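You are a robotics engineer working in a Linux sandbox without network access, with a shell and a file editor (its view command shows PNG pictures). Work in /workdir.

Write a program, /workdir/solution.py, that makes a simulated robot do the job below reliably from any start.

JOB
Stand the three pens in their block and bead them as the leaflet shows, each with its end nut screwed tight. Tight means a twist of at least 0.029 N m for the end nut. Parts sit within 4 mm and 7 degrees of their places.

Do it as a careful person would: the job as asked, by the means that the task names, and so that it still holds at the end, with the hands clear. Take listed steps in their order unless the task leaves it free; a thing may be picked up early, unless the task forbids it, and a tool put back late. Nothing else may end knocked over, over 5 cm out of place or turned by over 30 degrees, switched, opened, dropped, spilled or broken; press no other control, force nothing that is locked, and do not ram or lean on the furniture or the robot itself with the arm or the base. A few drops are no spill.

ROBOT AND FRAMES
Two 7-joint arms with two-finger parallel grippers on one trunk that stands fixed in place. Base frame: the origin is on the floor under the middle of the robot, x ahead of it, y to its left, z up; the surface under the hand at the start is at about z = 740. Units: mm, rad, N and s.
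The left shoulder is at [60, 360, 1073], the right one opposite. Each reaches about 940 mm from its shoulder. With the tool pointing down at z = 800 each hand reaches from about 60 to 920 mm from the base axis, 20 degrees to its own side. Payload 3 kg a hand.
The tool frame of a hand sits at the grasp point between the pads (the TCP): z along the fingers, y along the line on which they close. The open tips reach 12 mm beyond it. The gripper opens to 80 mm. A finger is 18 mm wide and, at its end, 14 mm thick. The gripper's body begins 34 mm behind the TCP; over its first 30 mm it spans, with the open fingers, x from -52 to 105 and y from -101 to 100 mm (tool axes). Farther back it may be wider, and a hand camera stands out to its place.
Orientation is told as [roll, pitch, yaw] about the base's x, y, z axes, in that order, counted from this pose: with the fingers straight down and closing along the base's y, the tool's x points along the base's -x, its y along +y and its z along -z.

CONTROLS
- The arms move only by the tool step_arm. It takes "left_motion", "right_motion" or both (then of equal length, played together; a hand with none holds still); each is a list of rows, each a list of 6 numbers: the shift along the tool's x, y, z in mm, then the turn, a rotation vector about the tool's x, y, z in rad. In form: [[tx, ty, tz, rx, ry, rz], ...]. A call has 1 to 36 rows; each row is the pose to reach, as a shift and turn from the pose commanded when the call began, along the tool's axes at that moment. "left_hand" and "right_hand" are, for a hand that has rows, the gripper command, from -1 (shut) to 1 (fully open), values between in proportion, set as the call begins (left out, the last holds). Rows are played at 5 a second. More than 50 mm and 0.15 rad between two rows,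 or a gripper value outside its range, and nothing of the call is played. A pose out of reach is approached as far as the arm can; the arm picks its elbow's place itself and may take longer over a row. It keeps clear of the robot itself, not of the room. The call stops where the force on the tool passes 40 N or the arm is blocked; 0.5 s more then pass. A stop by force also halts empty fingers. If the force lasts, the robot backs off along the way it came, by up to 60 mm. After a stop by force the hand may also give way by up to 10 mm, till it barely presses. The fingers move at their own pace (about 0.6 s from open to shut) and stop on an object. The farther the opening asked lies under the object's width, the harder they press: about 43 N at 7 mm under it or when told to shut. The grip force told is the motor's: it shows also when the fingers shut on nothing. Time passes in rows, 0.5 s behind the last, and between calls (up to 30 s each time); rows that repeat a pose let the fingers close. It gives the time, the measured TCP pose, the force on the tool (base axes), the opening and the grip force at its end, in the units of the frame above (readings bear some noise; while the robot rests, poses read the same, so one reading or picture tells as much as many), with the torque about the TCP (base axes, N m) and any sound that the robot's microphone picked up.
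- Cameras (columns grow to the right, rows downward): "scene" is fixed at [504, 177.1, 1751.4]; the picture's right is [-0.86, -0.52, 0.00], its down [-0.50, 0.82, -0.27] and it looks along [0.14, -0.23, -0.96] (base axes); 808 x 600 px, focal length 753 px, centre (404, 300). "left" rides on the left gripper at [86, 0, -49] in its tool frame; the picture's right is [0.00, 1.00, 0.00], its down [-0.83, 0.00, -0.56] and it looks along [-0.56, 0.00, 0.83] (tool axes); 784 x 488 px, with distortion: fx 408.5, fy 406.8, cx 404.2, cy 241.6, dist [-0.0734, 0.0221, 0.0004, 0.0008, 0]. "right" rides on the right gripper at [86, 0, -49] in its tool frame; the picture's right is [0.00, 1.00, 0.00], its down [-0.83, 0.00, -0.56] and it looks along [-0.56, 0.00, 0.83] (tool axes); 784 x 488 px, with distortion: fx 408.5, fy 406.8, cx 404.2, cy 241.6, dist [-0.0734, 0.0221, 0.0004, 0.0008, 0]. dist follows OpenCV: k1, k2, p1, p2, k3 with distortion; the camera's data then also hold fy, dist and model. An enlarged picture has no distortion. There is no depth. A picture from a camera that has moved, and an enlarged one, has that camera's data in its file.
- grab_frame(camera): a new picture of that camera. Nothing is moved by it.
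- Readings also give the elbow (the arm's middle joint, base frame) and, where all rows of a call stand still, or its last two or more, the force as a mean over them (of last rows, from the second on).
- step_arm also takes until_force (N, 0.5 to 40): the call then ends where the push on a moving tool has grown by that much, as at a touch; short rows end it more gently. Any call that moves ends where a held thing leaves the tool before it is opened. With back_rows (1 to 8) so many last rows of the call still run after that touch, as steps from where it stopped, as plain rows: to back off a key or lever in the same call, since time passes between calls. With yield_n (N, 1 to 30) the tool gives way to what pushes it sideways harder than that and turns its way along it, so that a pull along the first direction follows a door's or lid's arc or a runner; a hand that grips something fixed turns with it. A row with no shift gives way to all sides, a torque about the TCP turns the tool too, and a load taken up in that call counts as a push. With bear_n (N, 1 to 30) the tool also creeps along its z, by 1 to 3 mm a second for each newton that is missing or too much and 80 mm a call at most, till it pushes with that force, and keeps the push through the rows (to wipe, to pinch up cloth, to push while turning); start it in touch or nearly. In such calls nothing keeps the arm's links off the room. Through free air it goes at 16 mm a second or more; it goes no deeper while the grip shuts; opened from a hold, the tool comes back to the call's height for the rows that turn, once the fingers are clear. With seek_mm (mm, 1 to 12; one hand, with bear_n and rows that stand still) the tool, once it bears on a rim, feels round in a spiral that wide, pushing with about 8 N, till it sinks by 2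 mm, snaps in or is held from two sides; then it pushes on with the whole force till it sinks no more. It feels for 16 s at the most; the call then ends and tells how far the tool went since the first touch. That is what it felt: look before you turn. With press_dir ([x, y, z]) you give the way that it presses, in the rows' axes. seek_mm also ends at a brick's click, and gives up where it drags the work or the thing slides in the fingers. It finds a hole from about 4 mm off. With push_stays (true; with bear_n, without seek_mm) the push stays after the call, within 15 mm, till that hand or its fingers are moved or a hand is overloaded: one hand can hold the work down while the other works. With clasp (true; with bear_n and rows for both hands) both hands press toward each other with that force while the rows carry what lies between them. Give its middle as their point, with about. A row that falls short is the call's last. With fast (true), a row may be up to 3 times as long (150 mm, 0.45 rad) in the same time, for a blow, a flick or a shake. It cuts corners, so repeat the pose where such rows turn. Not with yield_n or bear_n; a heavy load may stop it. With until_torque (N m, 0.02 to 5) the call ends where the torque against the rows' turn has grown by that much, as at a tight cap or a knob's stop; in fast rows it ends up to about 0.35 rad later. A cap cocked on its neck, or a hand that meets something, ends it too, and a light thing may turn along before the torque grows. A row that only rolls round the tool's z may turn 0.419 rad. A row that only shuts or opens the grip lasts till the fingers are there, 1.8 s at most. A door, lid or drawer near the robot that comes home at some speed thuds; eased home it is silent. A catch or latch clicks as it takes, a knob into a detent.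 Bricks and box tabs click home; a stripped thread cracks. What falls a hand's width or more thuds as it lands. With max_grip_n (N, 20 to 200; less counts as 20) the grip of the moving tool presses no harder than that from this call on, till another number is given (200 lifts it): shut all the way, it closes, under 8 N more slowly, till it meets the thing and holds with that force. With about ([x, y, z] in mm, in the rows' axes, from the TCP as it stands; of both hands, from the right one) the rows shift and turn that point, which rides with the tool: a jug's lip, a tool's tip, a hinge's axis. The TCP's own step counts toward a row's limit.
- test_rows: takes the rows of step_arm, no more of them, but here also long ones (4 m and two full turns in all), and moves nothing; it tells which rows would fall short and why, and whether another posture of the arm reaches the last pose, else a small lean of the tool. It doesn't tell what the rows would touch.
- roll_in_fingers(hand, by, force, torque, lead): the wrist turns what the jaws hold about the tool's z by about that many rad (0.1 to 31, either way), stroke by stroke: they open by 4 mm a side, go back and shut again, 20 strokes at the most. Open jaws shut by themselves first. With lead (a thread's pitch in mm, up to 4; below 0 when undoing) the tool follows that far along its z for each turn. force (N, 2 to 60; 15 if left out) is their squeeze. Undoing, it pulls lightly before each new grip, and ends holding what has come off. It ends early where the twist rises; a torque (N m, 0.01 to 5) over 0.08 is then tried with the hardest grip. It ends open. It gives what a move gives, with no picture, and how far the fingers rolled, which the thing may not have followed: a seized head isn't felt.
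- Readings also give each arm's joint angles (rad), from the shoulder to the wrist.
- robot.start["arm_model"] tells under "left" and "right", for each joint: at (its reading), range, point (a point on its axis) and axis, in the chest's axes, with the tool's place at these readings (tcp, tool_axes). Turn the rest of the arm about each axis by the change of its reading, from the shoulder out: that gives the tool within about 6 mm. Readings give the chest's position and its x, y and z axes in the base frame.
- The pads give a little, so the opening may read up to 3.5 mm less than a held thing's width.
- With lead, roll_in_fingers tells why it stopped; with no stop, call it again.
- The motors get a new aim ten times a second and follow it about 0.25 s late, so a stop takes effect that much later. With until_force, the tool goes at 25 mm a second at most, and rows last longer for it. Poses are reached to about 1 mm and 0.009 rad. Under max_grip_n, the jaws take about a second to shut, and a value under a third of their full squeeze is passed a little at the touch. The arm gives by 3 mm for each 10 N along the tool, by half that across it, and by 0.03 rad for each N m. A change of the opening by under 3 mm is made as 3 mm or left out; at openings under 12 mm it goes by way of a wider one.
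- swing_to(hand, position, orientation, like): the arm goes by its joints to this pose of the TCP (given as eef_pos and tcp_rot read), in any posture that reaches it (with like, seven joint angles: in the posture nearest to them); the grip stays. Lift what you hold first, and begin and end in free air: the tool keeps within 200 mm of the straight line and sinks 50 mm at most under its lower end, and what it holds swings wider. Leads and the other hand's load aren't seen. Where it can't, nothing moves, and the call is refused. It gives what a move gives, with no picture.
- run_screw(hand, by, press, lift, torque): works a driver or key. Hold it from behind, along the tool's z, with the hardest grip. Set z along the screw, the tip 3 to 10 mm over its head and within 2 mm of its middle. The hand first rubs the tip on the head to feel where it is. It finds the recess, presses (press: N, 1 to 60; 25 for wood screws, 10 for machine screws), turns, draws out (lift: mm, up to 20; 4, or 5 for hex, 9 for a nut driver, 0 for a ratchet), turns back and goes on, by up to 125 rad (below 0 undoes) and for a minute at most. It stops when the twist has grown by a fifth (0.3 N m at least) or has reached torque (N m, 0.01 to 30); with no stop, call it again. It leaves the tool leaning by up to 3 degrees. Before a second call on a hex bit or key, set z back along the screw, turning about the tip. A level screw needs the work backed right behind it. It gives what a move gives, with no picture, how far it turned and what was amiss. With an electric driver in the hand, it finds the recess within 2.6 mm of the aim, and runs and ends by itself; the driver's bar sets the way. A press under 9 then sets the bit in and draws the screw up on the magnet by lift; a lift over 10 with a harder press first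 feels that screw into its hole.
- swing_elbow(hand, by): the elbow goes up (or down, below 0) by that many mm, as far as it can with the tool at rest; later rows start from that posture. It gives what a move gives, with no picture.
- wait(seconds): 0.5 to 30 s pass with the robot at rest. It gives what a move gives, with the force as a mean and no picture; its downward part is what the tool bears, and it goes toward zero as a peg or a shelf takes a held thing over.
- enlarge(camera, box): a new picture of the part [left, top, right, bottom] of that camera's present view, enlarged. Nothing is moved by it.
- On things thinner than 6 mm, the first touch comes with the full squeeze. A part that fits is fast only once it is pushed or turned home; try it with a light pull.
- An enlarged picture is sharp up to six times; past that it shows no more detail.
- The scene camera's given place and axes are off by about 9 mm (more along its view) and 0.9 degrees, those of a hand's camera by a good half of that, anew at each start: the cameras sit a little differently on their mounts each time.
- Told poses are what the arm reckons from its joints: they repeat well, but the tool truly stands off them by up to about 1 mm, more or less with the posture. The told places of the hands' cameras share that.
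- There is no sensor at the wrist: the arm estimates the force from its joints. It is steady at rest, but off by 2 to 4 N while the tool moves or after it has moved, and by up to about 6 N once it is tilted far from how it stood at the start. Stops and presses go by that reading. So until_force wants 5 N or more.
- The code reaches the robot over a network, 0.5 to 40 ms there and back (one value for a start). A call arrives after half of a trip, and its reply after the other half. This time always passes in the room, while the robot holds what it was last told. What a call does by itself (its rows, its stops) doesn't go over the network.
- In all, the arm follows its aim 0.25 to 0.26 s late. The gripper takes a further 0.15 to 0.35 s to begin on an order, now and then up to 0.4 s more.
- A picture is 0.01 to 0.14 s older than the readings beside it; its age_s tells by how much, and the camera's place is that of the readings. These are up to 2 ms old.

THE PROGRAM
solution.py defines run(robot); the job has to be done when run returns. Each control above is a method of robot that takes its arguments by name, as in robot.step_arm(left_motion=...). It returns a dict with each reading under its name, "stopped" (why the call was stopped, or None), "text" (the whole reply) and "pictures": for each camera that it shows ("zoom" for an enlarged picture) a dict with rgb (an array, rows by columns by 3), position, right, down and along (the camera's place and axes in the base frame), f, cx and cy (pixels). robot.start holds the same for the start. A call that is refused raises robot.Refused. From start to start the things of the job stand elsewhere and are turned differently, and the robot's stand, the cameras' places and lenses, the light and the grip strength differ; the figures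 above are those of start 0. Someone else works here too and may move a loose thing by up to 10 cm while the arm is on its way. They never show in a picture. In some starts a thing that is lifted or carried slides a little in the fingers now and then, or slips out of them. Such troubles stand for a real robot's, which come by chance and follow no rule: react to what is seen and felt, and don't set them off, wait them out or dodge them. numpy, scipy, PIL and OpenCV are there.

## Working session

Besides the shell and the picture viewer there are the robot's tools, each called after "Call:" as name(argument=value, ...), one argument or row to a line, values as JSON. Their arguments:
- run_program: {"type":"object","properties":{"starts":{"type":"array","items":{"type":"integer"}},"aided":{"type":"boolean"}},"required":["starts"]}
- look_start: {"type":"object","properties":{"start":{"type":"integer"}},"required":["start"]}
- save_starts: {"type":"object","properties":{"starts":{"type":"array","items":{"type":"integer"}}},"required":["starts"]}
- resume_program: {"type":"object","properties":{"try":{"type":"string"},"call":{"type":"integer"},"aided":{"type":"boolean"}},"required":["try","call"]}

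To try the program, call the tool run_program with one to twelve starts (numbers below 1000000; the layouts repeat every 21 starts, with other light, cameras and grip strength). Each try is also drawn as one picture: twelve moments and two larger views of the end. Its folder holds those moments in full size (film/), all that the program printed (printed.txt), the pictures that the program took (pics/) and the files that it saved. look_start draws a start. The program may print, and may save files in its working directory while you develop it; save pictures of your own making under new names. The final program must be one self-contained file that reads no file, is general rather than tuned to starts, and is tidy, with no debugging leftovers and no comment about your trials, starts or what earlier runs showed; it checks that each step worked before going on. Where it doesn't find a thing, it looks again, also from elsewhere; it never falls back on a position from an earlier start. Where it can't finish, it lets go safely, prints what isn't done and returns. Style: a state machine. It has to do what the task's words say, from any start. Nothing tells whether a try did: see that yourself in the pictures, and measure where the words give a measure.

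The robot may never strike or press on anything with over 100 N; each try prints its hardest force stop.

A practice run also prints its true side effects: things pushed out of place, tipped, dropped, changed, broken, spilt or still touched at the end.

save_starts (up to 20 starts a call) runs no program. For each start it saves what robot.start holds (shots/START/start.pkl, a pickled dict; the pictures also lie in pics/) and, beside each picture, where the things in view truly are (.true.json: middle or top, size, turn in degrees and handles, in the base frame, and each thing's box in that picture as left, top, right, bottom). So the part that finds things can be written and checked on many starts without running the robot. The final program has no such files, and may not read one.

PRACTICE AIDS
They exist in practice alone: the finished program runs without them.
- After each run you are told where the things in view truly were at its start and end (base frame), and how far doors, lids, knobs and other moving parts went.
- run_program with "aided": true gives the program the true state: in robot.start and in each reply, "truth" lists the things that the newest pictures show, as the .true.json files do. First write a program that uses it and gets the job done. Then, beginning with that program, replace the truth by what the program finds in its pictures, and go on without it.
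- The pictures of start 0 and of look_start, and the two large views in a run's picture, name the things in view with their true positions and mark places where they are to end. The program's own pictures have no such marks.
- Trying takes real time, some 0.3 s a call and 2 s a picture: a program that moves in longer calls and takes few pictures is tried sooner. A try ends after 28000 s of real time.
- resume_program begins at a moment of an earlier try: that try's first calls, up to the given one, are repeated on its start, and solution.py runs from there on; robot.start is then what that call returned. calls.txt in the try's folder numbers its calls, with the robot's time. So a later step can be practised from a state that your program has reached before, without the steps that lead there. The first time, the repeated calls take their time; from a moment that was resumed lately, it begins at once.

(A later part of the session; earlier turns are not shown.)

```bash
cd /workdir && wc -l src/*.py && cat src/f_table.py
```

```text
   89 src/a_base.py
  227 src/b_arm.py
  173 src/c_view.py
   99 src/d_shapes.py
  103 src/e_survey.py
  529 src/f_table.py
  643 src/g_job.py
 1863 total


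# ------------------------------------------------------------------------ the things and the room around them

PATTERN = {"pink": ("white round", "red diamond", "yellow round"),     # from left to right, seen from the label
           "teal": ("blue barrel", "white diamond", "green round"),
           "black": ("orange round", "purple barrel", "pink diamond")}
WIDTH = {"round": 21.6, "diamond": 22.4, "barrel": 17.4, "nut": 13.0, "pen": 11.0, "rod": 2.0, "block": 64.0}
OPENING = {"round": 30.0, "diamond": 31.0, "barrel": 28.0, "nut": 23.0, "pen": 27.0, "rod": 13.0, "block": 80.0}
HALF_HEIGHT = {"round": 10.0, "diamond": 10.0, "barrel": 10.0, "nut": 8.0}
GRIP_HEIGHT = {"pen": 57.0, "block": 36.0}
LEAST_TILT, MOST_TILT = -25.0, 45.0                 # beyond these the hand's body meets the table before the fingers
HOLD_HEIGHT, STANDBY, THREAD_DEPTH, INSERT_DEPTH = 69.0, 75.0, 24.0, 30.0
WIDE_BASE, NARROW_BASE, HOVER, LIFT = 60.0, 45.0, 55.0, 30.0
REACH = 740.0                                       # from the shoulder, seen from above, for work at ease
TURN_Z = 870.0                                      # the TCP's height while a pen is turned upright
PRISING_ROLL = 0.187                                # lifts one finger over a peg while the other is down on the board
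LEFTMOST = 135.0                                    # for a pen beyond this y the arms get in each other's way


def sheet_of_balls(size, radius):
    """Rows of x, y, z and radius that cover the top of a slab."""
    x, y = (np.linspace(radius - side / 2, side / 2 - radius, int(side / 8) + 1) for side in size[:2])
    return np.insert(cuboid(x, y, (size[2] - radius,)), 3, radius, axis=1)


def string_of_balls(start, end, radius):
    return np.insert(cuboid((0,), (0,), np.linspace(start, end, int((end - start) / 5) + 1)), 3, radius, axis=1)


def cluster_of_balls(places, offsets, radius):
    return np.insert((places[:, None] + offsets).reshape(-1, 3), 3, radius, axis=1)


BALLS = {
    "block": sheet_of_balls(BLOCK_SIZE, 3),
    "board": np.vstack([sheet_of_balls(BOARD_SIZE, 3), cluster_of_balls(PEGS, np.outer((11, 15.5), UP), 2)]),
    "cradle": np.vstack([sheet_of_balls(CRADLE_SIZE, 3),
                         cluster_of_balls(SUPPORTS, cuboid((-9, -3, 3, 9), (-1.5, 1.5), (10, 17)), 3.5)]),
    "round": string_of_balls(0, 0, 11), "diamond": string_of_balls(0, 0, 11.3), "barrel": string_of_balls(-3, 3, 9),
    "nut": string_of_balls(-3, 2, 7), "pen": np.vstack([string_of_balls(4, 78, 5.5), string_of_balls(82, 147, 1.5)]),
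    "beaded pen": np.vstack([string_of_balls(40, 80, 7), string_of_balls(90, 135, 14), string_of_balls(145, 148, 7)]),
}


def balls_of(kind, p, R):
    return np.c_[BALLS[kind][:, :3] @ R.T + p, BALLS[kind][:, 3]]


def hand_boxes(opening):
    """Low and high corners, in the tool frame, of the finger tips, the fingers, the hand's body and its camera."""
    tips, fingers = opening / 2 + 15, opening / 2 + 26
    return np.array([[[-9, -tips, -6], [9, tips, 12]], [[-11, -fingers, -34], [11, fingers, -6]],
                     [[-52, -101, -100], [55, 101, -34]], [[55, -45, -100], [105, 45, -34]]])


def hand_depth(R):
    """How far the hand's lowest point lies under the TCP."""
    return (hand_boxes(20) * -R[2]).max(axis=1).sum(axis=1).max()


def clearance(p, R, opening, balls):
    """The least gap between the hand and any of the balls."""
    boxes, near = hand_boxes(opening), balls[norm(balls[:, :3] - p) < 220]
    beyond = np.abs(((near[:, :3] - p) @ R)[:, None] - boxes.mean(axis=1)) - np.ptp(boxes, axis=1) / 2
    return (norm(np.maximum(beyond, 0)) + np.minimum(beyond.max(axis=-1), 0) - near[:, 3:]).min(initial=50.0)


def reachable(arm, p, R, balls, stretched=False):
    """Whether the arm has an easy posture for a pose, with its links clear of the table and of the balls."""
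    posture, strain = arm.posture(p, R, stretched)
    if strain > 6 or posture[12] < TABLE + 70:
        return False
    if any(norm(p[:2] - q[:2]) < 25 and norm(turn_between(R, Q)) < 0.3 for q, Q in arm.shunned):
        return False
    gaps = [distance_to_line(balls[:, :3], start, end) - balls[:, 3] for start, end in arm.links(p, R, posture)]
    return np.min(gaps, initial=np.inf) > (54 if stretched else 64)


def fits(arm, p, R, opening, balls, margin):
    return clearance(p, R, opening, balls) > margin and reachable(arm, p, R, balls)


def low_way(arm, course, balls, levels):
    """The poses that take a loaded hand along a course, climbing to a higher level only where it must; or None."""
    last = course[0]
    way = [(at_height(last[0], levels[0]), last[1])]
    for (p, R), (q, Q) in zip(course, course[1:]):
        for share in np.linspace(0, 1, int(norm(q - p) / 30) + 4):
            place, axes = p + share * (q - p), R @ turn(share * turn_between(R, Q))
            step = next((k for k, z in enumerate(levels) if fits(arm, at_height(place, z), axes, 40, balls, 15)), None)
            if step is None:
                return None
            if step:
                way += [(at_height(last[0], z), last[1]) for z in (levels[0], levels[step])]
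            levels, last = levels[step:], (place, axes)
        way.append((at_height(q, levels[0]), Q))
    return way


def in_sight(target, p, R, balls):
    """Whether the camera of a hand at a pose has a free view of a target."""
    tall = balls[(norm(balls[:, :2] - target[:2]) > 16) & (balls[:, 2] + balls[:, 3] > target[2] + 14)]
    return (distance_to_line(tall[:, :3], target, p + R @ CAMERA_PLACE) > tall[:, 3] + 8).all()


def holds(arm, width):
    """Whether the shut fingers are about a width apart."""
    return -4.5 < arm.width - width < 5


def gap_on_table(first, second):
    """The least gap between two sets of balls, seen from above."""
    return (norm(first[:, None, :2] - second[:, :2]) - first[:, 3:] - second[:, 3]).min(initial=np.inf)


def room_at(spot, balls):
    return gap_on_table(np.r_[spot, 0][None], balls)


class Thing:
    """Something on the table. Its place is None while it has to be looked for."""

    def __init__(self, colour, kind):
        self.colour, self.kind = colour, kind
        self.p, self.R = None, np.eye(3)
        self.placed, self.moves = False, 0
        self.leeway = 0                             # how far the fingers may nudge its neighbours to get at it
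        self.real = self                            # in a copy made for planning: the thing that it stands for

    def __str__(self):
        return f"{self.colour} {self.kind}" + " bead" * (self.kind in ("round", "diamond", "barrel"))

    @property
    def axis(self):
        return self.R[:, 2]

    @property
    def upright(self):
        return self.axis[2] > 0.99

    def point(self, height):
        return self.p + height * self.axis

    @property
    def anchor(self):
        """The point at which it is best gripped."""
        return self.point(GRIP_HEIGHT.get(self.kind, 0))

    def span_at(self, point):
        """How wide it is at a point, and how far the fingers open to take it there."""
        kind = "rod" if self.kind == "pen" and (point - self.p) @ self.axis > BARREL_END else self.kind
        return WIDTH[kind], OPENING[kind]

    def covers(self, point, size):
        """Whether points lie over a rectangle of a size around it."""
        if self.p is None:
            return np.zeros(point.shape[:-1], bool)
        return (np.abs((point[..., :2] - self.p[:2]) @ self.R[:2, :2]) < size[:2] / 2).all(axis=-1)

    def balls(self):
        return balls_of(self.kind, self.p, self.R)

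    def settled(self, p, R, standing):
        """A copy of it, for planning, as it comes to rest on the table after it is let go in a pose."""
        twin = copy.copy(self)
        twin.p = at_height(p, TABLE + (HALF_HEIGHT[self.kind] if standing else WIDTH[self.kind] / 2))
        twin.R = np.eye(3) if standing else pointing(heading(azimuth_of(R[:, 2]))) if self.kind == "nut" else R
        return twin


class Part(Thing):
    """A bead or nut, which belongs at a certain height on a certain pen."""

    def __init__(self, name, pen, layer):
        super().__init__(*name.split())
        self.pen, self.layer = pen, layer
        self.release = max(SEATS[layer] + 1.5, PEN_LENGTH - THREAD_DEPTH)


class Pen(Thing):
    def __init__(self, colour, slot):
        super().__init__(colour, "pen")
        self.slot, self.tight = slot, False
        self.parts = [Part(name, self, layer) for layer, name in enumerate(PATTERN[colour] + ("steel nut",))]

    def shape(self, count, pieces=5):
        """The topmost pieces of the standing pen with so many parts on it."""
        solids = [lathe([(5.5, HOLE_DEPTH + 1), (5.5, BARREL_END)])]
        solids += [SHAPES[part.kind].solids[0] + seat * UP for part, seat in zip(self.parts[:count], SEATS)]
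        solids += [rod(SEATS[count] - 10)] if count < 4 else []
        return Shape(solids[-pieces:], step=0.8)


class Grasp:
    """A way to hold a thing: the tool's pose when it is taken, and the thing's pose in the tool frame."""

    def __init__(self, arm, thing, p, R):
        self.arm, self.thing, self.p, self.R = arm, thing, p, R
        self.offset, self.axes = (thing.p - p) @ R, R.T @ thing.R
        self.width, self.opening = thing.span_at(p)
        self.bias = np.zeros(3)                     # how far the camera misplaces the thing in the hand

    @property
    def shape(self):
        """What the hand's camera sees of the held thing; None where it sees too little."""
        if self.thing.kind == "pen":
            return SHAPES["collar"] if 40 < -self.offset @ self.axes[:, 2] < 71 and self.axes[0, 2] > 0 else None
        return SHAPES[self.thing.kind] if isinstance(self.thing, Part) else None

    @property
    def place(self):
        """Where the held thing is now."""
        return self.arm.p + self.arm.R @ self.offset

    @property
    def upright_tilt(self):
        """The tool's tilt at which the thing stands upright."""
        return np.degrees(np.arctan2(self.axes[0, 2], -self.axes[2, 2]))

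    @property
    def righting_tilt(self):
        """The tilt for setting the thing on the table so that a bead or nut stands and a pen lies level, or None."""
        tilt = self.upright_tilt - 90 * (self.thing.kind == "pen")
        tilt = tilt if self.thing.kind == "nut" else wrapped(2 * tilt - 20) / 2 + 10
        allowed = np.clip(tilt, LEAST_TILT, MOST_TILT)
        return allowed if abs(tilt - allowed) < 24 and abs(self.axes[1, 2]) < 0.2 else None

    def pose(self, p, azimuth):
        """The tool's pose that holds the thing upright at p."""
        R = tool(azimuth, self.upright_tilt)
        return p - R @ self.offset, R

    def viewing_pose(self, seat, azimuth):
        """The tool's pose, with the thing upright, in which the camera sees a standing pen past the fingers."""
        R = tool(azimuth, self.upright_tilt)
        return seat + PEN_LENGTH * UP - R @ (5, 0, 41), R


class Table:
    """What is known about the table and the things on it, and plans for handling them."""

    def __init__(self, left, right):
        self.left, self.right = left, right
        self.block, self.board, self.cradle = Thing("pen", "block"), Thing("bead", "board"), Thing("pen", "cradle")
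        self.pens = [Pen(colour, slot) for slot, colour in enumerate(PATTERN, -1)]
        self.parts = [pen.parts[layer] for layer in range(4) for pen in self.pens]
        self.inside = np.zeros(GRID.shape[:2])      # distance from the table's edge
        self.free = self.inside > 0                 # where nothing has been found yet
        self.leaflet = np.zeros((0, 4))
        self.site = None                            # the block's pose for the work

    def loose(self, things):
        return [thing for thing in things if not thing.placed and thing.p is not None]

    def seat(self, pen, site=None):
        """Where a pen's tip stands in the block."""
        p, R = site or (self.block.p, self.block.R)
        return p + pen.slot * HOLE_PITCH * R[:, 0] + PEN_SEAT * UP

    def approach(self, site=None):
        """The azimuth square to the block that leads away from the robot."""
        across = (site or (self.block.p, self.block.R))[1][:, 1]
        return azimuth_of(across * np.sign(across[0]))

    def obstacles(self, *skipped, site=None, leeway=0):
        """Balls for all that is on the table; with a site, as it will be once the pens stand in the block there."""
        things = self.loose([self.board, self.cradle] + self.parts + self.pens + [self.block] * (site is None))
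        balls = [self.leaflet] + [thing.balls() - [0, 0, 0, leeway * (thing is not self.block)]
                                  for thing in things if thing not in skipped]
        balls += [balls_of("block", *site)] if site and self.block not in skipped else []
        balls += [balls_of("beaded pen", self.seat(pen, site), np.eye(3)) for pen in self.pens
                  if (site or pen.placed) and pen not in skipped]
        return np.vstack(balls)

    def floor_under(self, point):
        """The height of what a thing rests on: the table, the board or the cradle."""
        for tray, size in ((self.board, BOARD_SIZE), (self.cradle, CRADLE_SIZE)):
            if tray.covers(point, size + 2) and point[2] > TABLE + size[2] + 3:
                return TABLE + size[2]
        return TABLE

    def other(self, arm):
        return self.right if arm is self.left else self.left

    def arms_for(self, point):
        return (self.left, self.right) if point[1] > 0 else (self.right, self.left)

    def vantage(self, target, distance, tilts, azimuths=None):
        """An arm and a pose from which it sees a target, freely if that can be, with room to step to both sides."""
        balls = self.obstacles()
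        for freely, arm in itertools.product((True, False), self.arms_for(target)):
            easiest = azimuth_of(target - arm.shoulder) + 180 + np.r_[0, -40, 40, -80, 80, -130, 130, 180]
            for azimuth, tilt in itertools.product(azimuths or easiest, tilts):
                R = tool(azimuth, tilt)
                p = arm.aim(target, R, distance)
                if all((in_sight(target, side, R, balls) or not freely) and fits(arm, side, R, 80, balls, 12)
                       for side in (p - WIDE_BASE * R[:, 1], p + WIDE_BASE * R[:, 1])):
                    return arm, p, R
        raise OutOfSight(f"no arm can look at {np.round(target)}")

    def ways(self, thing):
        """Points, azimuths and tilts at which a thing can be gripped, each with a cost."""
        anchor, azimuth, tipped = thing.anchor, azimuth_of(thing.axis), np.degrees(np.arccos(min(thing.axis[2], 1)))
        if thing.kind == "block":
            return [(anchor, azimuth_of(thing.R[:, 0]) + turned, 0, 0) for turned in (0, 180)]
        if thing.kind == "pen":
            best = 0 if anchor[2] < self.floor_under(anchor) + 7.5 else -12     # square fingers get lower
            return [(anchor + shift * thing.axis, azimuth, 90 - tipped + tilt, abs(tilt - best) / 4 + abs(shift) / 2)
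                    for shift in (0, -4, 4, -8, 8) for tilt in (-12, -6, 0, 5)]
        if thing.upright:
            return [(anchor, turned, tilt, abs(tilt) / 8)
                    for turned in range(0, 360, 15) for tilt in (0, 12, -12, 24, -24, 34)]
        ways = [(anchor, azimuth + turned, tilt, 20 + abs(tilt) / 8 + 3 * (turned % 90 > 0) + (turned % 180 > 0))
                for turned in range(0, 360, 15) for tilt in (0, 12, -12, 24, -24)]
        leans = [(0, tipped), (180, -tipped)] + [(0, tipped - 180), (180, 180 - tipped)] * (thing.kind != "nut")
        for tilt, (turned, lean) in itertools.product(range(int(LEAST_TILT), int(MOST_TILT) + 1, 5), leans):
            left_over = abs(tilt + lean - np.clip(tilt + lean, LEAST_TILT, MOST_TILT))
            if left_over < 23:
                ways.append((anchor, azimuth + turned, tilt, left_over / 4 + (abs(tilt) + abs(tilt + lean)) / 60))
        return ways

    def spare_ways(self, thing):
        """Ways that serve only to put a thing elsewhere: a pen by any part of it, a far bead with the finger tips."""
        if thing.kind == "pen":
            azimuth, slope = azimuth_of(thing.axis), np.degrees(np.arcsin(thing.axis[2]))
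            points = [(thing.point(height), abs(height - 50) / 40) for height in (24, 34, 44, 54, 64, 76)]
            points += [(thing.point(height) + raised * UP, 2 + height / 100 + raised / 4)
                       for height in (96, 110, 124, 138) for raised in (0, 7)]
            return [(point, azimuth + 90 - 90 * way, way * slope + tilt, cost + abs(tilt) / 8)
                    for point, cost in points for way in (1, -1) for tilt in (0, -18, 18, 32)]
        outward = [azimuth_of(thing.p - arm.shoulder) for arm in (self.left, self.right) if isinstance(thing, Part)]
        ways = itertools.product(outward, range(-48, 49, 12), (24, 34, 40, 45), (0, 2.5, 4.5))
        return [(thing.p - short * heading(azimuth + turned), azimuth + turned, tilt, short + abs(turned) / 20)
                for azimuth, turned, tilt, short in ways]

    def grasps(self, thing, site=None, spare=False):
        """The grasps that are within reach and clear of all else, the best first."""
        around, found = self.obstacles(thing.real, site=site, leeway=thing.leeway), []
        for anchor, azimuth, tilt, cost in self.spare_ways(thing) if spare else self.ways(thing):
            R, floor, (width, opening) = tool(azimuth, tilt), self.floor_under(anchor), thing.span_at(anchor)
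            balls = around[around[:, 2] + around[:, 3] > floor + 0.5]
            lift = max(floor + 1.5 + hand_depth(R) - anchor[2], 0)
            p = anchor + lift * (UP - np.tan(np.radians(tilt / 2)) * heading(azimuth))
            between = np.abs((balls[:, :3] - p) @ R[:, 1]) + balls[:, 3] < width / 2
            gap = clearance(p, R, opening, balls[~between | (norm(balls[:, :3] - anchor) > 25)])
            if gap > 0.5 and lift < 11:
                cost += 12 / min(gap, 12) + 6 * (not in_sight(anchor, p + HOVER * UP, R, balls))
                for rank, arm in enumerate(self.arms_for(anchor) if spare or thing.kind != "pen" else [self.left]):
                    twist = abs(wrapped(azimuth - azimuth_of(anchor - arm.shoulder) - 180))
                    found.append((cost + rank / 2 + twist / 180, Grasp(arm, thing, p, R), balls))
        for _, grasp, balls in sorted(found, key=lambda item: item[0]):
            if all(reachable(grasp.arm, grasp.p + z * UP, grasp.R, balls, spare and not z) for z in (0, 170)):
                yield grasp

    def turning_poses(self, grasp):
        """Poses that turn a held pen upright, low over the most open place; none where there is no room."""
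        arm, balls = grasp.arm, self.obstacles(grasp.thing)

        def openness(spot):
            rooms = self.inside[cell_of(spot)], room_at(spot, balls), REACH + 80 - norm((spot - arm.shoulder)[:2])
            return min(*rooms, 120) - norm(spot - arm.p) / 20

        for spot in sorted(cuboid(range(620, 821, 20), range(100, 521, 20), (TURN_Z,)), key=openness, reverse=True):
            azimuth = azimuth_of(spot - arm.shoulder) + 40          # askew, so that the wrist turns over smoothly
            poses = [(spot, tool(azimuth, grasp.upright_tilt - lean)) for lean in (90, 45, 0)]
            if all(fits(arm, p, R, 40, balls, 30) for p, R in poses):
                return poses
        return []

    def under_hand(self, grasp, p, R):
        """The other parts that a grasping hand would meet in a pose."""
        others = [part for part in self.loose(self.parts) if part is not grasp.thing.real]
        return [part for part in others if clearance(p, R, grasp.opening, part.balls()) < 0.5]

    def blocking(self, part):
        """The parts that have to make way before a hand can get at a part."""
        twin = copy.copy(part)
        twin.leeway = 30
        grasp = next(itertools.chain(self.grasps(twin), self.grasps(twin, spare=True)), None)
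        return self.under_hand(grasp, grasp.p, grasp.R) if grasp else []

    def threading_azimuth(self, grasp, site=None):
        """An azimuth in which the held part can be taken over its pen's rod and down along it, or None."""
        part = grasp.thing
        seat, balls = self.seat(part.pen, site), self.obstacles(part.pen, site=site)
        easiest = azimuth_of(seat - grasp.arm.shoulder) + 180
        for turned in sorted(range(-165, 181, 15), key=abs):
            p, R = grasp.pose(seat + part.release * UP, easiest + turned)
            above = grasp.viewing_pose(seat, easiest + turned)[0]
            stations = [p] + [above + side * NARROW_BASE * R[:, 1] for side in (-1, 1)]
            if all(fits(grasp.arm, station, R, 40, balls, 4) for station in stations):
                return easiest + turned
        return None

    def threading_grasp(self, part, site=None):
        """A grasp with which a part can go straight onto its pen, or None."""
        tried = set()
        for grasp in self.grasps(part, site) if part.upright else ():
            manner = (grasp.arm, round(grasp.upright_tilt))
            if manner not in tried and self.threading_azimuth(grasp, site) is not None:
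                return grasp
            tried.add(manner)
        return None

    def handy(self, thing):
        """Whether a thing lies so that the next step with it can be done."""
        if thing.upright:
            return self.threading_grasp(thing, self.site) is not None
        grasp = next(self.grasps(thing), None)
        return grasp is not None and grasp.righting_tilt is not None

    def setting_down(self, grasp, site=None):
        """The tool's pose that sets a held thing down on a free and handy spot, upright if that can be; or None."""
        thing, arm, balls = grasp.thing, grasp.arm, self.obstacles(grasp.thing)
        if thing.kind == "block":
            p, R = site or self.site
            poses = [grasp.pose(p, attitude(R @ grasp.axes.T)[0] + turned) for turned in (0, 180)]
            return next((pose for pose in poses if fits(arm, *pose, 80, balls, 1)), None)
        tilt = attitude(grasp.R)[1] if grasp.righting_tilt is None else grasp.righting_tilt
        standing = grasp.righting_tilt is not None and thing.kind != "pen"
        hull = np.vstack(SHAPES[thing.kind].solids) @ grasp.axes.T + grasp.offset
        taken = np.vstack([self.obstacles(thing, site=self.site), balls])
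        spots = cuboid(range(585, 820, 20), range(-440, 460, 20), (TABLE + PEN_SEAT,))
        row = np.array([self.seat(pen, self.site) for pen in self.pens[::2]])
        behind = row - 90 * heading(self.approach(self.site))       # where the left hand will be
        spots = spots[(distance_to_line(spots, *row) > 80) & (distance_to_line(spots, *behind) > 130)]
        spots = spots[norm(spots[:, :2] - arm.shoulder[:2]) < REACH]
        spots = spots[[self.inside[cell_of(spot)] > 42 and room_at(spot, taken) > 38 for spot in spots]]
        spots = spots[np.argsort(norm(spots - grasp.p) + 0.5 * np.abs(spots[:, 0] - 660))]
        while len(spots):
            for turned in sorted(range(-150, 181, 30), key=abs):
                R = tool(attitude(grasp.R)[0] + turned, tilt)
                p = at_height(spots[0], TABLE + max(hand_depth(R) + 1.0, 0.4 - (hull @ R[2]).min()))
                twin = thing.settled(p + R @ grasp.offset, R @ grasp.axes, standing)
                rooms = gap_on_table(twin.balls(), balls), min(self.inside[cell_of(ball)] for ball in twin.balls()) - 10
                if min(rooms) > 20 and fits(arm, p, R, grasp.opening, balls, 5):
                    if self.handy(twin):
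                        return p, R
                    if standing:
                        break
            spots = spots[norm(spots - spots[0]) > 50]
        return None

    def moving_grasp(self, thing, site=None):
        """A grasp with which a thing can be put in a better place, or None."""
        tried = set()
        for grasp in itertools.chain(self.grasps(thing), self.grasps(thing, spare=True)):
            manner = (grasp.righting_tilt is not None, grasp.arm, attitude(grasp.R)[1].round())
            if not manner[0] and thing.moves and any(righting for righting, _, _ in tried):
                continue
            if (manner not in tried or thing.kind == "block") and self.setting_down(grasp, site) is not None:
                return grasp
            tried.add(manner)
        return None

    def pegs_by(self, part):
        """The board's pegs at the height of their tops, the nearest to a part first."""
        pegs = self.board.p + PEGS @ self.board.R.T + PEG_TOP * UP
        return pegs[np.argsort(norm((pegs - part.p)[:, :2]))]

    def wedged(self, part):
        """Whether a part is a bead that is stuck on a peg beside its hole."""
        return part.kind != "nut" and 2.5 < norm((self.pegs_by(part)[0] - part.p)[:2]) < 7.5

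    def prising(self, bead):
        """An arm, a pose and a span with one finger at a wedged bead, over its peg, and the other behind the next."""
        own, *others = self.pegs_by(bead)
        brace = max((peg for peg in others if norm(peg - own) < 60), key=lambda peg: (peg - own) @ (bead.p - own))
        along = unit(at_height(brace - bead.p, 0))
        near, far = at_height(bead.p, own[2]) - WIDTH[bead.kind] / 2 * along, brace + 1.5 * along
        for arm, turned in itertools.product(self.arms_for(bead.p), (-90, 90)):
            R = turn(PRISING_ROLL * np.cross(UP, along)) @ tool(azimuth_of(along) + turned)
            p = (near + far) / 2 - 12 * R[:, 2]
            if fits(arm, p, R, norm(far - near) + 9, self.obstacles(bead, self.board), 0):
                return arm, p, R, norm(far - near)
        raise Setback(f"there is no way to free the {bead}")

    def from_the_right(self):
        """The pens in the order of their holes, from the robot's right."""
        return sorted(self.pens, key=lambda pen: self.seat(pen)[1])

    def next_to_tighten(self):
        return next(pen for pen in self.from_the_right() if not pen.tight)

    def holding_pose(self, pen, site=None):
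        """The left tool's pose for holding a standing pen by its barrel."""
        azimuth = self.approach(site)
        return self.seat(pen, site) + HOLD_HEIGHT * UP - 4 * heading(azimuth), tool(azimuth, 88)

    def suits(self, site, margin):
        """Whether all of the work can be done with the block at a site."""
        block = balls_of("block", *site)
        fixed = self.obstacles(self.block, *self.parts)
        if min(self.inside[cell_of(ball)] for ball in block[::7]) < 12 + margin or not -12 < self.approach(site) < 24:
            return False
        if gap_on_table(block[::3], fixed[::2]) < 6 + margin:
            return False
        for pen in self.pens:
            p, R = self.holding_pose(pen, site)
            top = self.seat(pen, site) + 160 * UP
            if top[1] > LEFTMOST - margin:
                return False
            beyond = top + (20 + margin) * heading(azimuth_of(top - self.right.shoulder))
            if not (all(fits(self.left, p - back * R[:, 2], R, 40, fixed, margin) for back in (0, STANDBY))
                    and fits(self.right, beyond, LEVEL, 40, fixed, 45)):
                return False
        if site[0] is not self.block.p and not self.moving_grasp(self.block, site):
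            return False
        return all(any(self.grasps(pen, site)) or not any(self.grasps(pen)) for pen in self.loose(self.pens))

    def choose_site(self):
        """The suitable pose of the block that needs the least rearranging."""
        block, parts = self.block, np.array([at_height(part.p, TABLE) for part in self.loose(self.parts)])
        sites = [((block.p, block.R), 0.0, 2)]
        for x, y, azimuth in itertools.product(range(600, 740, 12), range(-190, 130, 12), (-8, 0, 8, 16, 22)):
            along = azimuth_of(block.R[:, 0]) + wrapped(2 * (azimuth + 90 - azimuth_of(block.R[:, 0]))) / 2
            sites.append(((np.array([x, y, TABLE]), turn(UP * np.radians(along))),
                          3 + abs(x - 650) / 35 + abs(y - 30) / 150 + abs(azimuth - 8) / 30, 10))

        def effort(item):
            (p, R), cost, _ = item
            near = distance_to_line(parts, p - HOLE_PITCH * R[:, 0], p + HOLE_PITCH * R[:, 0])
            return cost + np.clip((90 - near) / 30, 0, 1).sum()

        for site, _, margin in sorted(sites, key=effort):
            if self.suits(site, margin):
                return site
        raise Setback("there is no room for the block")
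```

```bash
cd /workdir && cat src/g_job.py | head -420
```

```text
# ----------------------------------------------------------------------------------------- the state machine

SURVEYS = ((640, 0, 10), (730, 50, 25), (560, -40, 0), (680, -20, 18))     # x, sideways shift and tilt of the hand
CALIBRATION = ((180, 0, 290, 110), (180, 0, 290, -110), (180, 25, 240, 0), (180, -20, 250, 0), (240, 0, 250, 60),
               (120, 0, 250, -60), (70, 10, 250, 50), (20, 30, 250, -50), (-70, 10, 250, 0))    # see calibrate
WOOD_TINT = np.array([1.0, 0.0, -1.0])
LEAFLET_SLOPE, LEAFLET_HEIGHT = 2.0, 220.0
AGREEMENT = {"round": 0.6, "diamond": 0.6, "barrel": 0.55, "nut": 0.48, "pen": 0.45, "block": 0.55, "stacked": 0.37}
MOST_SETBACKS, MOST_MOVES, MOST_LEEWAY = 12, 6, 9
STROKE, STROKES, STROKE_START, PITCH, TWIST = 4.8, 7, -3.35, 0.35, 0.05


class Job:
    """Each state is a method that does one step, checks it and returns the next state."""

    def __init__(self, robot):
        self.robot = robot
        self.left, self.right = self.arms = Arm(robot, "left"), Arm(robot, "right")
        self.table = Table(*self.arms)
        self.overview = []                          # the pictures of the latest survey
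        self.grasp, self.purpose = None, None       # what is being fetched, and the state that it is for
        self.board_seen = 0.0                       # how well the board showed before a part was taken off it
        self.setbacks, self.misses = 0, 0

    def run(self, state):
        while state:
            try:
                state = state()
            except (Setback, self.robot.Refused) as trouble:
                print(f"Setback in {state.__name__}: {trouble}")
                self.setbacks += 1
                state = self.recover if self.setbacks <= MOST_SETBACKS else self.finish

    # ------------------------------------------------------------------------------------------ looking

    def use(self, arm):
        """Gets the other arm out of the way."""
        self.table.other(arm).park()
        return arm

    def study(self, points, distance, margin, tilts=(0, 15, -12), azimuths=None):
        """Two close pictures of some points."""
        arm, p, R = self.table.vantage(np.atleast_2d(points).mean(axis=0), distance, tilts, azimuths)
        self.use(arm).travel(p - WIDE_BASE * R[:, 1], R)
        return arm.stereo(p, R, WIDE_BASE, points, margin)

    def fit_block(self, views):
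        block = self.table.block
        turns = [turn(UP * angle) @ block.R for angle in sorted(np.arange(-0.1, 0.11, 0.025), key=abs)]
        p, R, agreement = locate(SHAPES["block"], views, block.p, turns, (12, 12, 0), [3, 3, 3, 0, 0, 0.05])
        if agreement < AGREEMENT["block"]:
            raise Setback("the block is not where it was")
        block.p, block.R = p, R

    def measure_block(self):
        """Finds the block's exact pose and, while it is empty, which side has the label."""
        block, approach = self.table.block, self.table.approach()
        corners = block.p + SHAPES["block"].corners @ block.R.T
        views = self.study(corners, 290, 20, (0, -12, 10), (approach + 180, approach))
        self.fit_block(views)
        if not any(pen.placed for pen in self.table.pens):
            facing = np.sign((views[0].eye - block.p) @ block.R[:, 1])
            side = block.p + cuboid(range(-40, 41, 4), (32 * facing,), range(16, 31, 2)) @ block.R.T
            labelled = np.mean([coloured(view.colours(side), "pale") for view in views]) > 0.25
            if labelled == (facing > 0):
                block.R = turn(UP * np.pi) @ block.R

    def identify_parts(self, spot, wanted, sightings):
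        """Looks closely at a spot for one of some parts of a colour, and shares out all sightings among them anew."""
        try:
            views = self.study(spot, 270, 26)
        except OutOfSight:
            return
        sightings.append({})
        for kind in {part.kind for part in wanted}:
            p, R, agreement = recognise(kind, views, spot)
            hovers = (SHAPES[kind].solids[0] @ R[2]).min() + p[2] - self.table.floor_under(p) > 9
            if agreement > AGREEMENT[kind] and has_colour(views, p, wanted[0].colour) and not hovers:
                sightings[-1][kind] = (self.find_hole(views, p, R) if kind == "round" else (p, R)) + (agreement,)
        nothing = (None, np.eye(3), 0.0)
        choices = [[sighting.get(part.kind, nothing) for part, sighting in zip(wanted, order)]
                   for order in itertools.permutations(sightings + [{}] * len(wanted), len(wanted))]
        for part, pose in zip(wanted, max(choices, key=lambda poses: sum(pose[2] for pose in poses))):
            part.p, part.R = pose[:2]

    def search(self, parts, share_of, radius):
        """Keeps those parts that still show at their places, and looks closely at the other spots for the rest."""
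        table, tasks = self.table, []
        for colour in sorted({part.colour for part in parts}):
            alike = [part for part in parts if part.colour == colour]
            spots = find_spots(share_of(colour) * table.free, radius, 0.2)
            for part in table.loose(alike):
                others = [spot for spot in spots if norm(spot - part.p[:2]) > 10]
                part.p, spots = part.p if len(others) < len(spots) else None, others
            wanted, sightings = [part for part in alike if part.p is None], []
            tasks += [(max(rank + 1 - len(wanted), 0), -spot[1], spot, wanted, sightings)
                      for rank, spot in enumerate(spots)]
        for _, _, spot, wanted, sightings in sorted(tasks, key=lambda task: task[:2]):
            known = [part.p[:2] for part in table.loose(parts)]
            if any(part.p is None for part in wanted) and all(norm(spot - place) > 14 for place in known):
                self.identify_parts(at_height(spot, TABLE + 13), wanted, sightings)
        for part in table.loose(parts):
            table.free &= norm(GRID - part.p[:2]) > 15

    def find_hole(self, views, p, R):
        """The pose of a round bead, which is looked at from other sides till its hole is in plain view."""
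        for turned in (0, 90, 45):
            if max(abs(unit(view.eye - p) @ R[:, 2]) for view in views) > 0.55:
                break
            try:
                sides = azimuth_of(R[:, 2]) + turned + np.r_[0, 30, -30, 180, 150, -150]
                views = self.study(p, 230, 22, azimuths=list(sides))
            except OutOfSight:
                continue
            p, R, _ = recognise("round", views, p)
        return p, R

    def identify_pen(self, pen, centre, azimuth):
        """Looks closely at a pen whose barrel is about at a place, either way round; once handled, it may slope."""
        sides = 180 + wrapped(2 * azimuth) / 2 + np.r_[0, 180, 35, -35, 145, -145, 90, -90]    # best along the pen
        try:
            views = self.study(centre + np.outer((-105, 105), heading(azimuth)), 290, 15, azimuths=list(sides))
        except OutOfSight:
            return
        found, propped = [], pen.moves > 0 or self.misses > 0
        slopes, rise = (sorted(np.arange(-4, 5) * 0.12, key=abs), 10) if propped else ([0], 0)
        for way in (azimuth, azimuth + 180):
            turns = [pointing(heading(way + off) + slope * UP) for slope in slopes for off in (0, -2, 2, -4, 4, -7, 7)]
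            found.append(locate(SHAPES["pen"], views, centre + rise * UP - 50 * heading(way), turns,
                                (13 + rise / 2, 13 + rise / 2, 8 + rise), [3, 3, 4, 0.05, 0.05, 0.05]))
        p, R, agreement = max(found, key=lambda pose: pose[2])
        if agreement > AGREEMENT["pen"] and has_colour(views, p + 45 * R[:, 2], pen.colour):
            pen.p, pen.R = p, R

    def sight(self, pen, views, count, pieces):
        """Measures a standing pen by its topmost pieces and the hole that it leans in. Returns whether they show."""
        seat = self.table.seat(pen)
        p, R, agreement = locate(pen.shape(count, pieces), views, seat, LEANS, (7, 7, 2), [1, 1, 1, 0.015, 0.015, 0])
        if agreement > AGREEMENT["pen"]:
            top = p + PEN_LENGTH * R[:, 2]
            pen.R = pointing(unit(top - seat - HOLE_DEPTH * UP))
            pen.p = top - PEN_LENGTH * pen.axis
        return agreement > AGREEMENT["pen"]

    def shows_on(self, pen, layer, views):
        """Whether a pen's bead or nut shows in its place."""
        part, place = pen.parts[layer], pen.point(SEATS[layer])
        p, _, agreement = locate(SHAPES[part.kind], views, place, [pen.R], (4, 4, 3), [2, 2, 2, 0, 0, 0])
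        return agreement > AGREEMENT["stacked"] and has_colour(views, p, part.colour)

    def review(self, pen):
        """Looks from the side whether a pen stands in its hole and which of its parts are on it."""
        seat, approach = self.table.seat(pen), self.table.approach()
        views = self.study(seat + np.outer((45, 165), UP), 210, 15, (-25, -12),
                           [approach + turned for turned in (180, 215, 145, 0, 35, -35)])
        believed = sum(part.placed for part in pen.parts)
        counts = sorted(range(5), key=lambda count: abs(count - believed - 0.1))
        pen.placed = has_colour(views, seat + 66 * UP, pen.colour) and any(self.sight(pen, views, n, 5) for n in counts)
        for layer, part in enumerate(pen.parts):
            part.placed = pen.placed and self.shows_on(pen, layer, views)
        pen.tight &= pen.parts[3].placed

    def agreement_of(self, thing, arm):
        """How well the block or the board shows in its place."""
        return match(SHAPES[thing.kind], [arm.look()], thing.p, [thing.R], (3, 3, 0), 1.0)[2]

    def in_hand(self, grasp):
        """How far the held thing seems to have slid in the tool frame, its axes there, and the agreement."""
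        arm, shape = grasp.arm, grasp.shape
        p, R = grasp.place + arm.R @ grasp.bias, arm.R @ grasp.axes
        views = [arm.look(p + shape.corners @ R.T, 8)]
        spread = [2, 2, 2.6] if grasp.thing.kind == "pen" else [0.3, 0.3, 2.6]
        q, Q, agreement = locate(shape, views, p, [R], (0, 0, 7), np.r_[spread, 0.15 * np.abs(arm.R[:, 1])])
        return (q - p + (Q - R) @ shape.middle) @ arm.R, arm.R.T @ Q, agreement

    def check_hold(self, grasp):
        """Makes sure that the thing is still in the fingers, and notes where it has slid to."""
        self.check_width(grasp.arm, grasp.thing, grasp.width)
        if grasp.shape:
            slid, axes, agreement = self.in_hand(grasp)
            if agreement < AGREEMENT[grasp.thing.kind] - 0.15:
                raise Setback(f"the {grasp.thing} does not sit well in the fingers")
            if norm(slid) > 1.0:
                grasp.offset = grasp.offset + slid
            if norm(axes[:, 2] - grasp.axes[:, 2]) > 0.04:
                grasp.offset, grasp.axes = grasp.offset + (grasp.axes - axes) @ grasp.shape.middle, axes

    def check_width(self, arm, thing, width):
        if not holds(arm, width):
            raise Setback(f"the {thing} is not between the fingers")

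    # ------------------------------------------------------------------------------------------- moving

    def carry(self, grasp, p, R):
        """Takes a held thing to above or below a pose, as low as the way allows, so that it could not fall far."""
        arm, balls = grasp.arm, self.table.obstacles(grasp.thing)
        rises, ceiling = ((15, np.inf), SWING_Z) if is_level(R) else ((15, 60, np.inf), SAFE_Z)
        levels = [min(arm.p[2] + rise, ceiling) for rise in rises]
        courses = arm.courses(p, R) if is_level(R) == is_level(arm.R) else ()
        way = next(filter(None, (low_way(arm, course, balls, levels) for course in courses)), None)
        if way is None:
            arm.travel(at_height(p, SAFE_Z), R)
        for place, axes in way or ():
            if not arm.is_at(place, axes):
                arm.go(place, axes, pace=22)

    def lower(self, grasp, p, R):
        """Carries the held thing to a pose, lowers it till it touches and lets it go."""
        arm, thing = grasp.arm, grasp.thing
        if not arm.is_at(at_height(p, arm.p[2]), R):
            self.carry(grasp, p, R)
        arm.go(p + 14 * UP, R)
        arm.move(p, R, until_force=7, pace=3)
        thing.p, thing.R = grasp.place, arm.R @ grasp.axes
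        self.let_go(arm)

    def put_back(self, arm):
        """Returns what a hand still carries to the place that it was taken from."""
        grasp = arm.load
        if grasp:
            arm.play(np.zeros((3, 6)))
            if holds(arm, grasp.width):
                R = grasp.R if isinstance(grasp.thing, Part) else grasp.thing.R @ grasp.axes.T
                self.lower(grasp, grasp.thing.p - R @ grasp.offset, R)
            grasp.thing.p, arm.load = None, None

    def put_down(self, arm):
        """Lowers what a hand carries onto whatever lies under it."""
        if arm.load:
            arm.move(at_height(arm.p, TABLE + 12), until_force=7, pace=5)

    def let_go(self, arm):
        """Opens the fingers and takes them clear of what they held."""
        opening = arm.load.opening if arm.load else min(arm.width + 14, 80)
        arm.load = None
        arm.grip(opening)
        if is_level(arm.R):
            arm.move(arm.p - STANDBY * heading(attitude(arm.R)[0]), pace=20)
        elif arm.p[2] < SAFE_Z:
            arm.move(at_height(arm.p, SAFE_Z + 5), rest=1)

    # ------------------------------------------------------------------------------------------- states

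    def survey(self):
        """Pictures of the whole table; after a miss, from other places."""
        x, shift, tilt = SURVEYS[self.misses % len(SURVEYS)]
        self.overview = []
        for arm in (self.right, self.left):
            self.use(arm).grip(80)
            views = []
            for y in (380, 220, 60):
                arm.travel(arm.aloft(np.array([x, arm.sign * (y + shift), 1060.0]), tool(180, tilt)), tool(180, tilt))
                views.append(arm.look())
            arm.gains = balance(views)
            self.overview += views
        return self.find_fixtures

    def find_fixtures(self):
        """Finds the table's top, the leaflet, the block, the board and the cradle."""
        table, level = self.table, Chart(self.overview, TABLE + 4)
        top = main_hull(level.share("table") > 0.5, 14)
        table.inside = depth_in(top)
        paper = main_hull(top & (level.share("white") > 0.5), 14)
        behind = CELL * np.cumsum(np.cumsum(paper, axis=0) > 0, axis=0)
        slope = np.dstack([GRID, TABLE + LEAFLET_SLOPE * behind, np.full_like(behind, 6)])[::3, ::6]
        table.leaflet = slope[(slope[..., 2] > TABLE) & (slope[..., 2] < TABLE + LEAFLET_HEIGHT)]
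        table.free = top & (depth_in(~paper) > 14)
        dark, light = Chart(self.overview, TABLE + 32).share("dark wood"), level.share("light wood")
        free = table.free.copy()
        for thing, share, size in ((table.block, dark, BLOCK_SIZE), (table.board, light, BOARD_SIZE),
                                   (table.cradle, light, CRADLE_SIZE)):
            centre, azimuth, score = find_bar(share * free, *size[:2], 20)
            azimuth = azimuth_of(thing.R[:, 0]) + wrapped(2 * (azimuth - azimuth_of(thing.R[:, 0]))) / 2
            thing.p, thing.R = at_height(centre, TABLE) if score > 0.3 else None, turn(UP * np.radians(azimuth))
            free &= ~thing.covers(GRID, size + 20)
        if table.block.p is None or table.board.p is None:
            return self.miss("the block or the board")
        return self.find_pens if self.left.calibrated and self.right.calibrated else self.calibrate

    def calibrate(self):
        """Finds how each camera sits on its hand, from pictures all around the block or the board."""
        for arm, thing in ((self.left, self.table.block), (self.right, self.table.board)):
            shape, views = SHAPES[thing.kind], []
            centre = thing.p + shape.middle
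            for turned, tilt, distance, shift in CALIBRATION * (not arm.calibrated):
                R = tool(azimuth_of(centre - arm.shoulder) + turned, tilt)
                p = arm.aim(centre, R, distance) + shift * R[:, 1]
                if fits(arm, p, R, 80, self.table.obstacles(), 20):
                    self.use(arm).travel(p, R)
                    views.append(arm.look())
            if views:
                share = fit(shape, views, thing.p, thing.R, [10, 10, 1.5, 0, 0, 0.1], (16, 12, 8, 5, 3, 2, 1.4, 1, 1),
                            WOOD_TINT, calibrate=True)[2]
                arm.calibrated = share > 0.66
            if not arm.calibrated:
                arm.mount = np.zeros(7)
                raise Setback(f"the pictures of the {thing} do not agree")
        return self.find_fixtures

    def find_pens(self):
        """Measures the board, the cradle and the block, and finds the pens."""
        table, chart = self.table, Chart(self.overview, TABLE + 14)
        for tray in table.loose([table.board, table.cradle]):
            tray.p, tray.R, _ = fit(SHAPES[tray.kind], self.overview, tray.p, tray.R, [5, 5, 0, 0, 0, 0.1],
                                    (8, 5, 3, 2), WOOD_TINT)
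        self.measure_block()
        table.free &= (table.inside > 10) & ~table.block.covers(GRID, BLOCK_SIZE + 10)
        for pen in table.pens:
            if pen.moves:
                self.review(pen)
            if not pen.placed:
                centre, azimuth, score = find_bar(chart.share(pen.colour) * table.free, 62, 11, 12)
                pen.p = None
                if score > 0.3:
                    self.identify_pen(pen, at_height(centre, TABLE + 14), azimuth)
                if pen.p is None:
                    return self.miss(f"the {pen}")
                table.free &= distance_to_line(GRID, pen.p[:2], pen.point(PEN_LENGTH)[:2]) > 12
        if not any(pen.moves for pen in table.pens) and sum(pen.axis for pen in table.pens) @ table.cradle.R[:, 1] < 0:
            table.cradle.R = turn(UP * np.pi) @ table.cradle.R
        return self.find_parts

    def find_parts(self):
        """Finds the beads by their colours, then the nuts and any bead in the shade as things that stand out."""
        chart, unplaced = Chart(self.overview, TABLE + 14), [part for part in self.table.parts if not part.placed]
        beads, odd = [part for part in unplaced if part.kind != "nut"], chart.seen - chart.share("table", "wood")
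        self.search(beads, chart.share, 8)
        self.search([part for part in unplaced if part.kind == "nut"], lambda colour: odd, 5)
        self.search([bead for bead in beads if bead.p is None], lambda colour: odd, 8)
        missing = [f"the {part}" for part in unplaced if part.p is None]
        if missing:
            return self.miss(", ".join(missing))
        self.misses = 0
        return self.choose

    def miss(self, what):
        print(f"Not found: {what}")
        self.misses += 1
        return self.survey if self.misses < 2 * len(SURVEYS) else self.finish

    def choose(self):
        """Picks the next step: first room is made, then the pens and their parts follow in the leaflet's order."""
        table, block, parts = self.table, self.table.block, self.table.loose(self.table.parts)
        table.site = (block.p, block.R) if any(pen.placed for pen in table.pens) else table.choose_site()
        if any(map(table.wedged, parts)):
            return self.prise
        awkward = [part for part in parts if not table.threading_grasp(part, table.site)]
        grasp = self.first_to_move(awkward) or self.first_to_move(sum(map(table.blocking, awkward), []))
        if grasp:
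            return self.errand(grasp, self.set_down)
        if table.site[0] is not block.p:
            footprint = balls_of("block", *table.site)
            in_the_way = [part for part in parts if gap_on_table(part.balls(), footprint) < 5]
            return self.errand(self.first_to_move(in_the_way or [block]), self.set_down)
        pens = sorted(table.loose(table.from_the_right()), key=lambda pen: not any(table.grasps(pen)))
        if pens or parts:
            return self.errand_for(*pens, *parts)
        return self.check_all if all(pen.tight for pen in table.pens) else self.hold_pen

    def errand_for(self, thing, *others):
        """Sets out to bring a pen or part to its place or, where it can't be gripped for that, to make room."""
        table = self.table
        grasp = table.threading_grasp(thing) if isinstance(thing, Part) else next(table.grasps(thing), None)
        if grasp and isinstance(thing, Part):
            return self.errand(grasp, self.thread)
        if grasp:
            clearing = self.first_to_move(table.under_hand(grasp, *grasp.pose(table.seat(thing), table.approach())))
            return self.errand(clearing, self.set_down) if clearing else self.errand(grasp, self.insert)
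        grasp = self.first_to_move([thing] + [other for other in others if room_at(thing.anchor, other.balls()) < 38])
        if grasp is None and thing.leeway < MOST_LEEWAY:
            thing.leeway += 3
            return self.choose
        return self.errand(grasp, self.set_down)

    def first_to_move(self, things):
        """A grasp for the first of some things that can be put in a better place, or None."""
        grasps = (self.table.moving_grasp(thing) for thing in things if thing.moves < MOST_MOVES)
        return next(filter(None, grasps), None)

    def errand(self, grasp, purpose):
        if grasp is None:
            raise Setback("there is no way to take hold of the next thing")
        self.grasp, self.purpose = grasp, purpose
        return self.fetch

    def prise(self):
        """Tips a wedged bead off its peg by closing the fingers between the bead's top and the next peg."""
        bead = next(filter(self.table.wedged, self.table.loose(self.table.parts)))
        if bead.moves >= MOST_MOVES:
            print(f"The {bead} stays stuck on the board.")
            return self.finish
        arm, p, R, span = self.table.prising(bead)
        bead.p, bead.moves = None, bead.moves + 1
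        self.use(arm).grip(span + 9)
        arm.travel(p + 20 * UP, R)
        arm.settle(p + 20 * UP)
        if not arm.move(p - 8 * UP, R, until_force=8, pace=1.5) or arm.p[2] > p[2] + 3:
            raise Setback(f"the fingers did not get down beside the {bead}")
        for opening in span - np.array([6, 11, 15, 19, 23]):
            arm.play(np.tile([0, 0, 0.5, 0, 0, 0], (4, 1)), opening, max_grip_n=200)
            if opening < span - 10 and arm.width < opening + 2:
                break
        arm.move(arm.p + LIFT * UP, pace=8)
        self.let_go(arm)
        return self.survey

    def fetch(self):
        """Hovers over a thing, checks that it is still there, and grips it."""
        plan, arm, thing = self.grasp, self.grasp.arm, self.grasp.thing
        shape = SHAPES[thing.kind]
        self.use(arm).grip(plan.opening)
        arm.travel(plan.p + (150 if thing.kind == "block" else HOVER) * UP, plan.R)
        p, thing.p = thing.p, None
        if in_sight(p + thing.R @ shape.middle, arm.p, arm.R, self.table.obstacles()):
            views = [arm.look(p + shape.corners @ thing.R.T, 8)]
            p, _, agreement = locate(shape, views, p, [thing.R], (4, 4, 0), [2, 2, 0.3, 0, 0, 0])
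            if agreement < AGREEMENT[thing.kind] - 0.05:
                raise Setback(f"the {thing} is not where it was")
```

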